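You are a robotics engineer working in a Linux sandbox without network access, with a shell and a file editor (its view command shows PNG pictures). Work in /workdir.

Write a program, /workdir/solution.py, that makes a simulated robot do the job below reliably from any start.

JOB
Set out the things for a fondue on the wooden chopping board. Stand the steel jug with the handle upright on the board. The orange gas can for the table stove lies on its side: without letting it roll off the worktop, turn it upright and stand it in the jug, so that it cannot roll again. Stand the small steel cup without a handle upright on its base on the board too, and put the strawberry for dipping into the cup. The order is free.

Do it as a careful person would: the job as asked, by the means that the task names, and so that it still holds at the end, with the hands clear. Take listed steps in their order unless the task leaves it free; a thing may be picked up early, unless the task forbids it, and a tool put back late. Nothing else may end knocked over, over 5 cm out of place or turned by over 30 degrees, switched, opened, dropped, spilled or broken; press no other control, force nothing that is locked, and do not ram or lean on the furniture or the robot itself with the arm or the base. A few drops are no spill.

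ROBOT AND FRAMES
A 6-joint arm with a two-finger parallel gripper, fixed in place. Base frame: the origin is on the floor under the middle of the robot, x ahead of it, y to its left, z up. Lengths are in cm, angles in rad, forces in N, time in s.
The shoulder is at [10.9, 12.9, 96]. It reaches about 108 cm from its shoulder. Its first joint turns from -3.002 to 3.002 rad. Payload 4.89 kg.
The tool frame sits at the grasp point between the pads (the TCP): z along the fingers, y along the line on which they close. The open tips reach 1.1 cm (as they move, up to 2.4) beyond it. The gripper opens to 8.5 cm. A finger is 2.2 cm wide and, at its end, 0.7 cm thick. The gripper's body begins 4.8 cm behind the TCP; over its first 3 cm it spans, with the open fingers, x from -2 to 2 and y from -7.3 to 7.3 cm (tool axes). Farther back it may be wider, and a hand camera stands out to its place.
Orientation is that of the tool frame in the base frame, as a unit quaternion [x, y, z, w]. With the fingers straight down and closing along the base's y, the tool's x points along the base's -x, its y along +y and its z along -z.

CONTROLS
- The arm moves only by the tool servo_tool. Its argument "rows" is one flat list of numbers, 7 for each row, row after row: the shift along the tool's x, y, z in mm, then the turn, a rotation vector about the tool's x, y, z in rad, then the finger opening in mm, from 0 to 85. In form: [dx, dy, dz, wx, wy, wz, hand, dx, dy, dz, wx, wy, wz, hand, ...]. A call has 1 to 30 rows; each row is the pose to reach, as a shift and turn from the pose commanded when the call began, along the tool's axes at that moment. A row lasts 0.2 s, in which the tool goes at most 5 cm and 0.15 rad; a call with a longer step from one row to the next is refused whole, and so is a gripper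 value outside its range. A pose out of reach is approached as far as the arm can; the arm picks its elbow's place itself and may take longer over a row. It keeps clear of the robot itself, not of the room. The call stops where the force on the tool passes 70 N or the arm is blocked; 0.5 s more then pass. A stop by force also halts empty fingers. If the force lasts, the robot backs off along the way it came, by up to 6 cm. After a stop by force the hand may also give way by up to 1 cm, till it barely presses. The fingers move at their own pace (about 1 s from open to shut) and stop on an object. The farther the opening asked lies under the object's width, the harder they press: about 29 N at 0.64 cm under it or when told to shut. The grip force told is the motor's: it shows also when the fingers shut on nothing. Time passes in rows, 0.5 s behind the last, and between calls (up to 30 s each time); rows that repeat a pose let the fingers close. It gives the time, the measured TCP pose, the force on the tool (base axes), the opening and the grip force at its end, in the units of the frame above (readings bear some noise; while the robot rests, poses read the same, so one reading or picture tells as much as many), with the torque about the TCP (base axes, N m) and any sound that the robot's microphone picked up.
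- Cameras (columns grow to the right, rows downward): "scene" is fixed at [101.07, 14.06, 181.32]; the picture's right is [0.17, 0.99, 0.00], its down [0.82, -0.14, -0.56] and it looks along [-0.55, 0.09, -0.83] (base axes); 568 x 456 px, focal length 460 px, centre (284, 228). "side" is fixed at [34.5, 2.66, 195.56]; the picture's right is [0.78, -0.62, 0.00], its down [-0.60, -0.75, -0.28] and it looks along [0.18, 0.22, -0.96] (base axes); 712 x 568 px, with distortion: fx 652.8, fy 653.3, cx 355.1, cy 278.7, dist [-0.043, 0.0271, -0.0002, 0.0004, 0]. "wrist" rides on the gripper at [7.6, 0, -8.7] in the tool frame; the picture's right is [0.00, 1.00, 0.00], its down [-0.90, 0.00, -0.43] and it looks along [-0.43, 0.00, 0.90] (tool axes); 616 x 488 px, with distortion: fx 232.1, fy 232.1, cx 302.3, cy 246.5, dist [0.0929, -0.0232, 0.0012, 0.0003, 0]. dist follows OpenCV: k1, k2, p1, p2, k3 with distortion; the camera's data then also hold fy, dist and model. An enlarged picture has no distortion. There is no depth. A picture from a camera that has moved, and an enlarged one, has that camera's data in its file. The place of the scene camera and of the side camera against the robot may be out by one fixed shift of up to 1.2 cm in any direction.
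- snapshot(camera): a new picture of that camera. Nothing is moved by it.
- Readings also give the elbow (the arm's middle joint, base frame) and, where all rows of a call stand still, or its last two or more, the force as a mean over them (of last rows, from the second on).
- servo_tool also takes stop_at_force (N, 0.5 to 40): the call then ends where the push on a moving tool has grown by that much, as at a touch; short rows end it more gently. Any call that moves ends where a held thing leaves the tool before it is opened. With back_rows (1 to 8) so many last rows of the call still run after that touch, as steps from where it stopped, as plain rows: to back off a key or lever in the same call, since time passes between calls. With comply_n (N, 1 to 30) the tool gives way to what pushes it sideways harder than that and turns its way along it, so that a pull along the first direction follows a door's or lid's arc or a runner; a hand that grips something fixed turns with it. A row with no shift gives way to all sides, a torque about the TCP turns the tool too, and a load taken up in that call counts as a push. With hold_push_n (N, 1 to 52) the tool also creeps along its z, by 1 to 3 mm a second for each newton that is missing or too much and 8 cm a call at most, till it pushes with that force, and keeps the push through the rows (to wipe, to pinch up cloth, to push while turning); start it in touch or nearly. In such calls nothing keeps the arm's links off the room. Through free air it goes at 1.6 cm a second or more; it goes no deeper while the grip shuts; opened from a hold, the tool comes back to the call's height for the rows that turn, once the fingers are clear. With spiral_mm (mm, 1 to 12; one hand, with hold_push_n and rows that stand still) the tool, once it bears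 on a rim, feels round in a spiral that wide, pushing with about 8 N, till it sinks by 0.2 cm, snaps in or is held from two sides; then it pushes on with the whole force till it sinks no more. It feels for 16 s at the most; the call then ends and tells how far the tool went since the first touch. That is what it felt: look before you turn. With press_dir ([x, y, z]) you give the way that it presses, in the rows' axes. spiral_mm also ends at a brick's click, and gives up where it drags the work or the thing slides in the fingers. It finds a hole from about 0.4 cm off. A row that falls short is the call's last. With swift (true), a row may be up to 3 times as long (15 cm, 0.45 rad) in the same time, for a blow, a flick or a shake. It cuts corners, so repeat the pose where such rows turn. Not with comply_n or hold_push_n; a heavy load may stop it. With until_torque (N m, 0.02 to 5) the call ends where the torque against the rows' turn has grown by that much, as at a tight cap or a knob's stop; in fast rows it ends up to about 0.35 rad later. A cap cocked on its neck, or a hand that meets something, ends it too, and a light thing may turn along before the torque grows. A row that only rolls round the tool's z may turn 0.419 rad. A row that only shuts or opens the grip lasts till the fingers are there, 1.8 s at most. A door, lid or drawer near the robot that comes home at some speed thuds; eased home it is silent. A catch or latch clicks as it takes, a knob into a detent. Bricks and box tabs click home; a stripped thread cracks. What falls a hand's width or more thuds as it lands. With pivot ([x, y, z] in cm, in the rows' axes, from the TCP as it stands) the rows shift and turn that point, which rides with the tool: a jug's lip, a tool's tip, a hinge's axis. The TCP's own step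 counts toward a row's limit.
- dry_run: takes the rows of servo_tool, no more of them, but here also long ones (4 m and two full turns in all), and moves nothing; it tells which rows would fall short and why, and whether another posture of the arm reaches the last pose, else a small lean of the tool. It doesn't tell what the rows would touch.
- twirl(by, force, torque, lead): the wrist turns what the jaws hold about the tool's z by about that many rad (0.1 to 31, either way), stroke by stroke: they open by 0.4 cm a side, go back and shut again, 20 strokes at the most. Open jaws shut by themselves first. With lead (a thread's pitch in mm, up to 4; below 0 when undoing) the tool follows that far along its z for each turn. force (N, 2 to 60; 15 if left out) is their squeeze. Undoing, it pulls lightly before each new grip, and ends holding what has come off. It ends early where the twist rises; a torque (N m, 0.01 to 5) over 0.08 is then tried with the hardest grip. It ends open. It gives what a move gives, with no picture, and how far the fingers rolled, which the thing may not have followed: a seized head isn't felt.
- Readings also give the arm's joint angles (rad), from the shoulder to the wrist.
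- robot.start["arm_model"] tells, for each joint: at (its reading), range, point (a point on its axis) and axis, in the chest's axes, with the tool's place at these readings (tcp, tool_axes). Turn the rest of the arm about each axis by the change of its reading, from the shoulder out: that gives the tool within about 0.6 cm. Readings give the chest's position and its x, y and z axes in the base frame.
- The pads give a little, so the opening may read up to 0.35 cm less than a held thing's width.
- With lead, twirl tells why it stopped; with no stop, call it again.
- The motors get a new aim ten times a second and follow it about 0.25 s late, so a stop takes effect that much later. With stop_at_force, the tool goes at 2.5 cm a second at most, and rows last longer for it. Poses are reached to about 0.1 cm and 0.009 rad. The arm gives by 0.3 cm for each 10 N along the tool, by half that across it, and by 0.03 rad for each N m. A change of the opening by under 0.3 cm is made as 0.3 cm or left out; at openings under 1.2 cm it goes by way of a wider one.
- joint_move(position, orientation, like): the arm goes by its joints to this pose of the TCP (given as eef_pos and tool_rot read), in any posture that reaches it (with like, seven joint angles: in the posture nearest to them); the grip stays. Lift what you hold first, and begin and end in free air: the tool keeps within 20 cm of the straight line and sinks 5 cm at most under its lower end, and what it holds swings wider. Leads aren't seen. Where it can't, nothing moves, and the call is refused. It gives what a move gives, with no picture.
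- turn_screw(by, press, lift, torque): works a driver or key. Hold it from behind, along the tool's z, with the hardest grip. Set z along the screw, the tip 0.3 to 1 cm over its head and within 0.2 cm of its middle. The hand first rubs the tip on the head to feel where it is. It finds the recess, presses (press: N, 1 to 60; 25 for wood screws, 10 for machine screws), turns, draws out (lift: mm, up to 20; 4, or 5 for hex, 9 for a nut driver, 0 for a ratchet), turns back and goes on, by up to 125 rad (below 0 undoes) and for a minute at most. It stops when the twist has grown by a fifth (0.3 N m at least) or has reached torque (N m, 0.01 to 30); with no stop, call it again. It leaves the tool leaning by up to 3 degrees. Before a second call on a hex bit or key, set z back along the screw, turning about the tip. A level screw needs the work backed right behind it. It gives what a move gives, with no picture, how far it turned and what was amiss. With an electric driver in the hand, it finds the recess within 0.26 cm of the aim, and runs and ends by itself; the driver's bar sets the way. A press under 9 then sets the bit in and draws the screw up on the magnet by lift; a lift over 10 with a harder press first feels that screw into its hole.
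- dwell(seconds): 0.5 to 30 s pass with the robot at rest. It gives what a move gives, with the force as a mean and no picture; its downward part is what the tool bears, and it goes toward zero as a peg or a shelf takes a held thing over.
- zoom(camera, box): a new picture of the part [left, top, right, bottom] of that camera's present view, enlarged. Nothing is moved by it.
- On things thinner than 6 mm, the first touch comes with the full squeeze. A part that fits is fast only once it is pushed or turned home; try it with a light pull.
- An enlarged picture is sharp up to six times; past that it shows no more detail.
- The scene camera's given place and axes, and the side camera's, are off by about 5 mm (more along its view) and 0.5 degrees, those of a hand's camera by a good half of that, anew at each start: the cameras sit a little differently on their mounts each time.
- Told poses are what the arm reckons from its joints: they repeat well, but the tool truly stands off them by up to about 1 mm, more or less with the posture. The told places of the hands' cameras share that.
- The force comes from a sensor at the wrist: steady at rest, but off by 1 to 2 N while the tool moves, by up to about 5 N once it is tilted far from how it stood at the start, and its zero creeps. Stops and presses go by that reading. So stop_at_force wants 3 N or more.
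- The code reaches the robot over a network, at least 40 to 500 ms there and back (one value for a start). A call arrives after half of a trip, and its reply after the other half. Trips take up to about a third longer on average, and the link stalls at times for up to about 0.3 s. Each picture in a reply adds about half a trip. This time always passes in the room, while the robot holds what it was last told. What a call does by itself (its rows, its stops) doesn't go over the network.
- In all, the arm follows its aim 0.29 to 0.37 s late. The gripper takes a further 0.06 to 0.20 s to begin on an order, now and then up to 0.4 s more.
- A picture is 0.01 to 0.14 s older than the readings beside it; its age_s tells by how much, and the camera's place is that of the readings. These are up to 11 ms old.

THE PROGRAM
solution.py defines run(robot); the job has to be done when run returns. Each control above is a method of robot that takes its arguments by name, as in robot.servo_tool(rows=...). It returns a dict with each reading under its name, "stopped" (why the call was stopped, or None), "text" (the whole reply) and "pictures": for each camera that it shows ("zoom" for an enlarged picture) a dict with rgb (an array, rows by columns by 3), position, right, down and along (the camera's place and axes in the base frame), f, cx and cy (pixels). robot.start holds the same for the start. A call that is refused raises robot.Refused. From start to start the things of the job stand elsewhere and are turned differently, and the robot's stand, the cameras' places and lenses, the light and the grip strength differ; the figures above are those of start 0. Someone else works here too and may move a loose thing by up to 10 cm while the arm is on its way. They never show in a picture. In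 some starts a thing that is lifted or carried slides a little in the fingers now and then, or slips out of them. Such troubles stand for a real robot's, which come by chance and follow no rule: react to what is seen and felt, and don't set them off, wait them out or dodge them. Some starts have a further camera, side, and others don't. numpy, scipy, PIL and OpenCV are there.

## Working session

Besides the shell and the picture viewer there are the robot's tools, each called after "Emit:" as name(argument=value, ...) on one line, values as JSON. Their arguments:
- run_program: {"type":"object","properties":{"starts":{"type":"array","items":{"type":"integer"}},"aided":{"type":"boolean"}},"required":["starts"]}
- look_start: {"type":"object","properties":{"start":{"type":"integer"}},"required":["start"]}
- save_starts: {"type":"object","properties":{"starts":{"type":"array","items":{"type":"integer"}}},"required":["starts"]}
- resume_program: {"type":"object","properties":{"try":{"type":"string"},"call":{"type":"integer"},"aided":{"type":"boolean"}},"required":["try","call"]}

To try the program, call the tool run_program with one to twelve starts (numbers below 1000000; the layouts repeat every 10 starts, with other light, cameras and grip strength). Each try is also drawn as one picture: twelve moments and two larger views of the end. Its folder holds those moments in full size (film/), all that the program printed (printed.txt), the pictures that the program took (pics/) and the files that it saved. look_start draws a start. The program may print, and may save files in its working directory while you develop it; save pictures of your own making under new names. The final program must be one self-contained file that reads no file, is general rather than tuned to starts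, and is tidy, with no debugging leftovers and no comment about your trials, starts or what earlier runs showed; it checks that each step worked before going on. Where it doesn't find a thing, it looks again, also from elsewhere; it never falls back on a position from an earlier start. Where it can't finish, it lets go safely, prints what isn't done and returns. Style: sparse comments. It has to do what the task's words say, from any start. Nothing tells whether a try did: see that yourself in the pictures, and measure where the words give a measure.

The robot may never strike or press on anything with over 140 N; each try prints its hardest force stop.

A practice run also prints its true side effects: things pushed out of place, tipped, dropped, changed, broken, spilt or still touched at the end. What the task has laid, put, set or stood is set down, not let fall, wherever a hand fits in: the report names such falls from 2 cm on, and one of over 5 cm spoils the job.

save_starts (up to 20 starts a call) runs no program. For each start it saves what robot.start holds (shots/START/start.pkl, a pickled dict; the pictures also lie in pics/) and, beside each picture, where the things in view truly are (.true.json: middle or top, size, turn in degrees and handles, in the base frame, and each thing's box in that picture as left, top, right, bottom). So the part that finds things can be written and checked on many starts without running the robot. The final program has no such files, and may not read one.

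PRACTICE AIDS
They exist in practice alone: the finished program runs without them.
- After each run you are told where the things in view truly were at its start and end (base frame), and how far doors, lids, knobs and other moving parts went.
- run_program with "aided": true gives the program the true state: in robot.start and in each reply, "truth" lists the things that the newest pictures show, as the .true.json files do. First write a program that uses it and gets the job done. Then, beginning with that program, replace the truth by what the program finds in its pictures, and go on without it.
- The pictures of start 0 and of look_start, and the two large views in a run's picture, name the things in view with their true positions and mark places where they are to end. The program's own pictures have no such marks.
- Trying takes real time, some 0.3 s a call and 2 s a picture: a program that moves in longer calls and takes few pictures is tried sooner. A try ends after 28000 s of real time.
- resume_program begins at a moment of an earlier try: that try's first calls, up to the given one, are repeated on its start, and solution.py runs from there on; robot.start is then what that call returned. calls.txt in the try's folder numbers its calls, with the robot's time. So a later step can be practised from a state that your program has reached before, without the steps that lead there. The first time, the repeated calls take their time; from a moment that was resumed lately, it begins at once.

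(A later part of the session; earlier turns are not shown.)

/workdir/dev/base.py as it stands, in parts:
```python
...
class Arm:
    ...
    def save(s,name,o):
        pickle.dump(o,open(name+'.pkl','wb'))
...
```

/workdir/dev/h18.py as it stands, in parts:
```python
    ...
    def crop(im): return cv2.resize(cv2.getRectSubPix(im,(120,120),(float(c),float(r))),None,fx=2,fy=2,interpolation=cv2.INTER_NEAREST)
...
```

View /workdir/runs/031_start82/film.png

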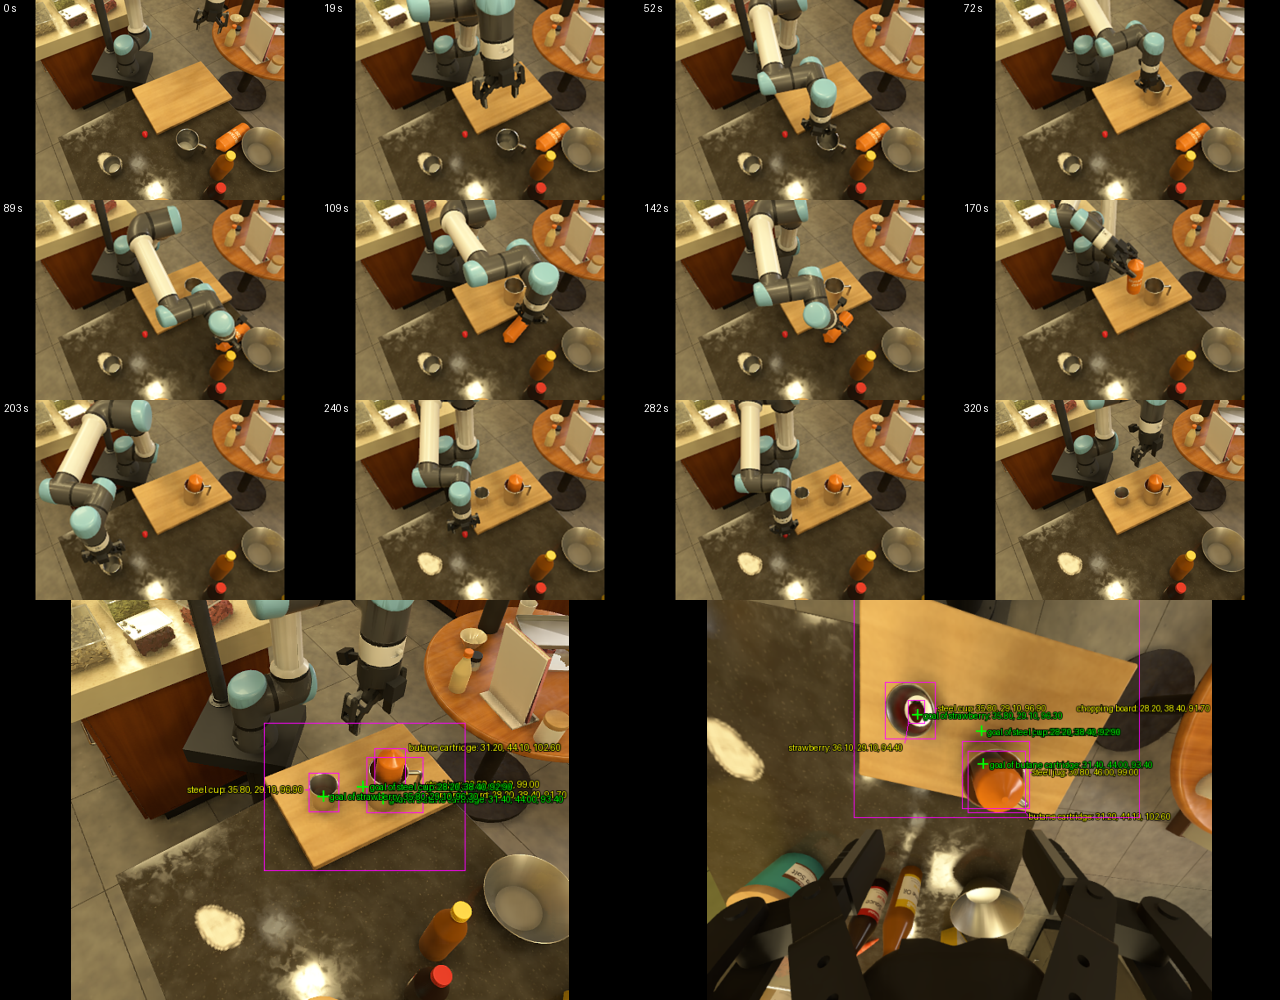

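```bash
cd /workdir; python3 - <<'EOF'
from PIL import Image, ImageDraw
import glob
ims=[]
for s in range(80,90):
    f=sorted(glob.glob(f'runs/031_start{s}/film/*.png'))[-1]
    im=Image.open(f).convert('RGB')
    w,h=im.size
    im=im.crop((int(w*0.25),int(h*0.1),int(w*0.95),int(h*0.8))).resize((400,320))
    ImageDraw.Draw(im).text((4,4),str(s),fill=(255,255,0))
    ims.append(im)
M=Image.new('RGB',(1600,960))
for i,im in enumerate(ims): M.paste(im,(400*(i%4),320*(i//4)))
for k,f in enumerate(['04_89s','05_109s']):
    im=Image.open(f'runs/031_start82/film/{f}.png').convert('RGB'); w,h=im.size
    im=im.crop((int(w*0.4),int(h*0.3),w,int(h*0.9))).resize((400,320))
    ImageDraw.Draw(im).text((4,4),'82 '+f,fill=(255,255,0))
    M.paste(im,(400*(2+k),640))
M.save('dev/ends031.png')
EOF
ls runs/031_start82/pics | head -60
```

```text
000_scene.json
000_scene.png
000_side.json
000_side.png
000_wrist.json
000_wrist.png
002_wrist.json
002_wrist.png
005_wrist.json
005_wrist.png
007_wrist.json
007_wrist.png
010_wrist.json
010_wrist.png
012_wrist.json
012_wrist.png
015_wrist.json
015_wrist.png
017_wrist.json
017_wrist.png
020_wrist.json
020_wrist.png
023_wrist.json
023_wrist.png
025_wrist.json
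025_wrist.png
030_wrist.json
030_wrist.png
045_wrist.json
045_wrist.png
049_wrist.json
049_wrist.png
051_wrist.json
051_wrist.png
057_wrist.json
057_wrist.png
065_wrist.json
065_wrist.png
068_wrist.json
068_wrist.png
070_wrist.json
070_wrist.png
072_wrist.json
072_wrist.png
075_wrist.json
075_wrist.png
079_wrist.json
079_wrist.png
083_wrist.json
083_wrist.png
085_wrist.json
085_wrist.png
090_wrist.json
090_wrist.png
097_wrist.json
097_wrist.png
099_wrist.json
099_wrist.png
108_wrist.json
108_wrist.png
```

View /workdir/dev/ends031.png

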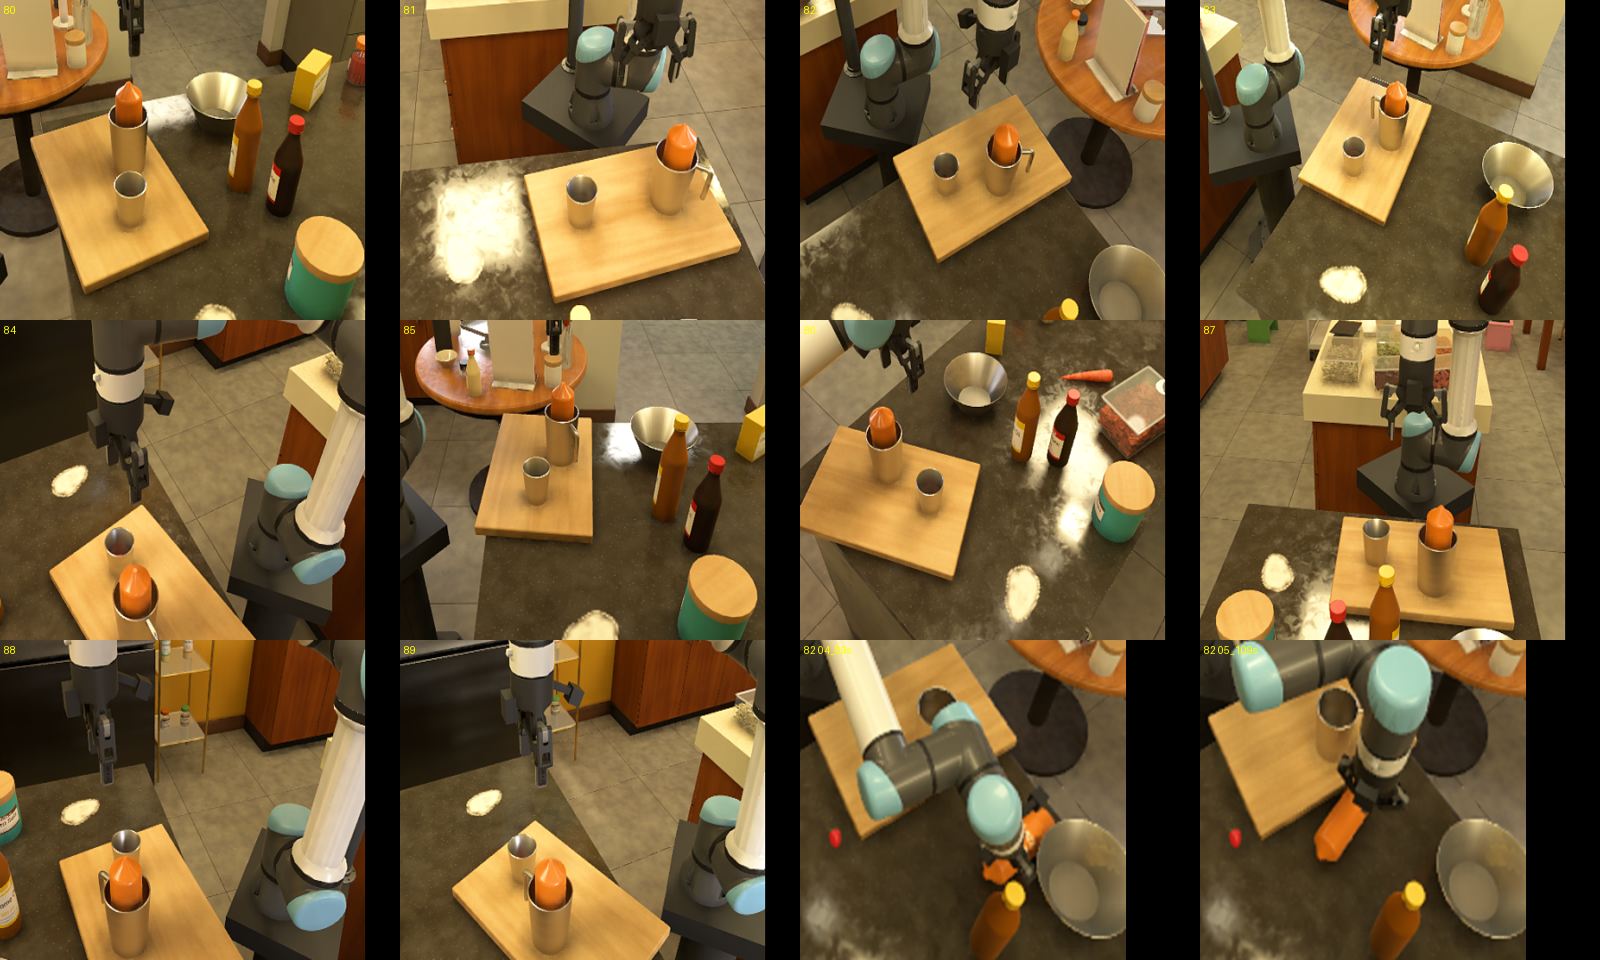

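```bash
cd /workdir; cmp solution.py runs/031_start89/solution.py && echo same; cp solution.py good_031.py; grep -n -E "^(import|from) " solution.py; grep -c "#" solution.py
```

```text
same
6:from dataclasses import dataclass
7:from functools import cached_property
8:from itertools import product
10:import cv2
11:import numpy as np
12:from scipy.signal import fftconvolve
13:from scipy.spatial.transform import Rotation
31
```

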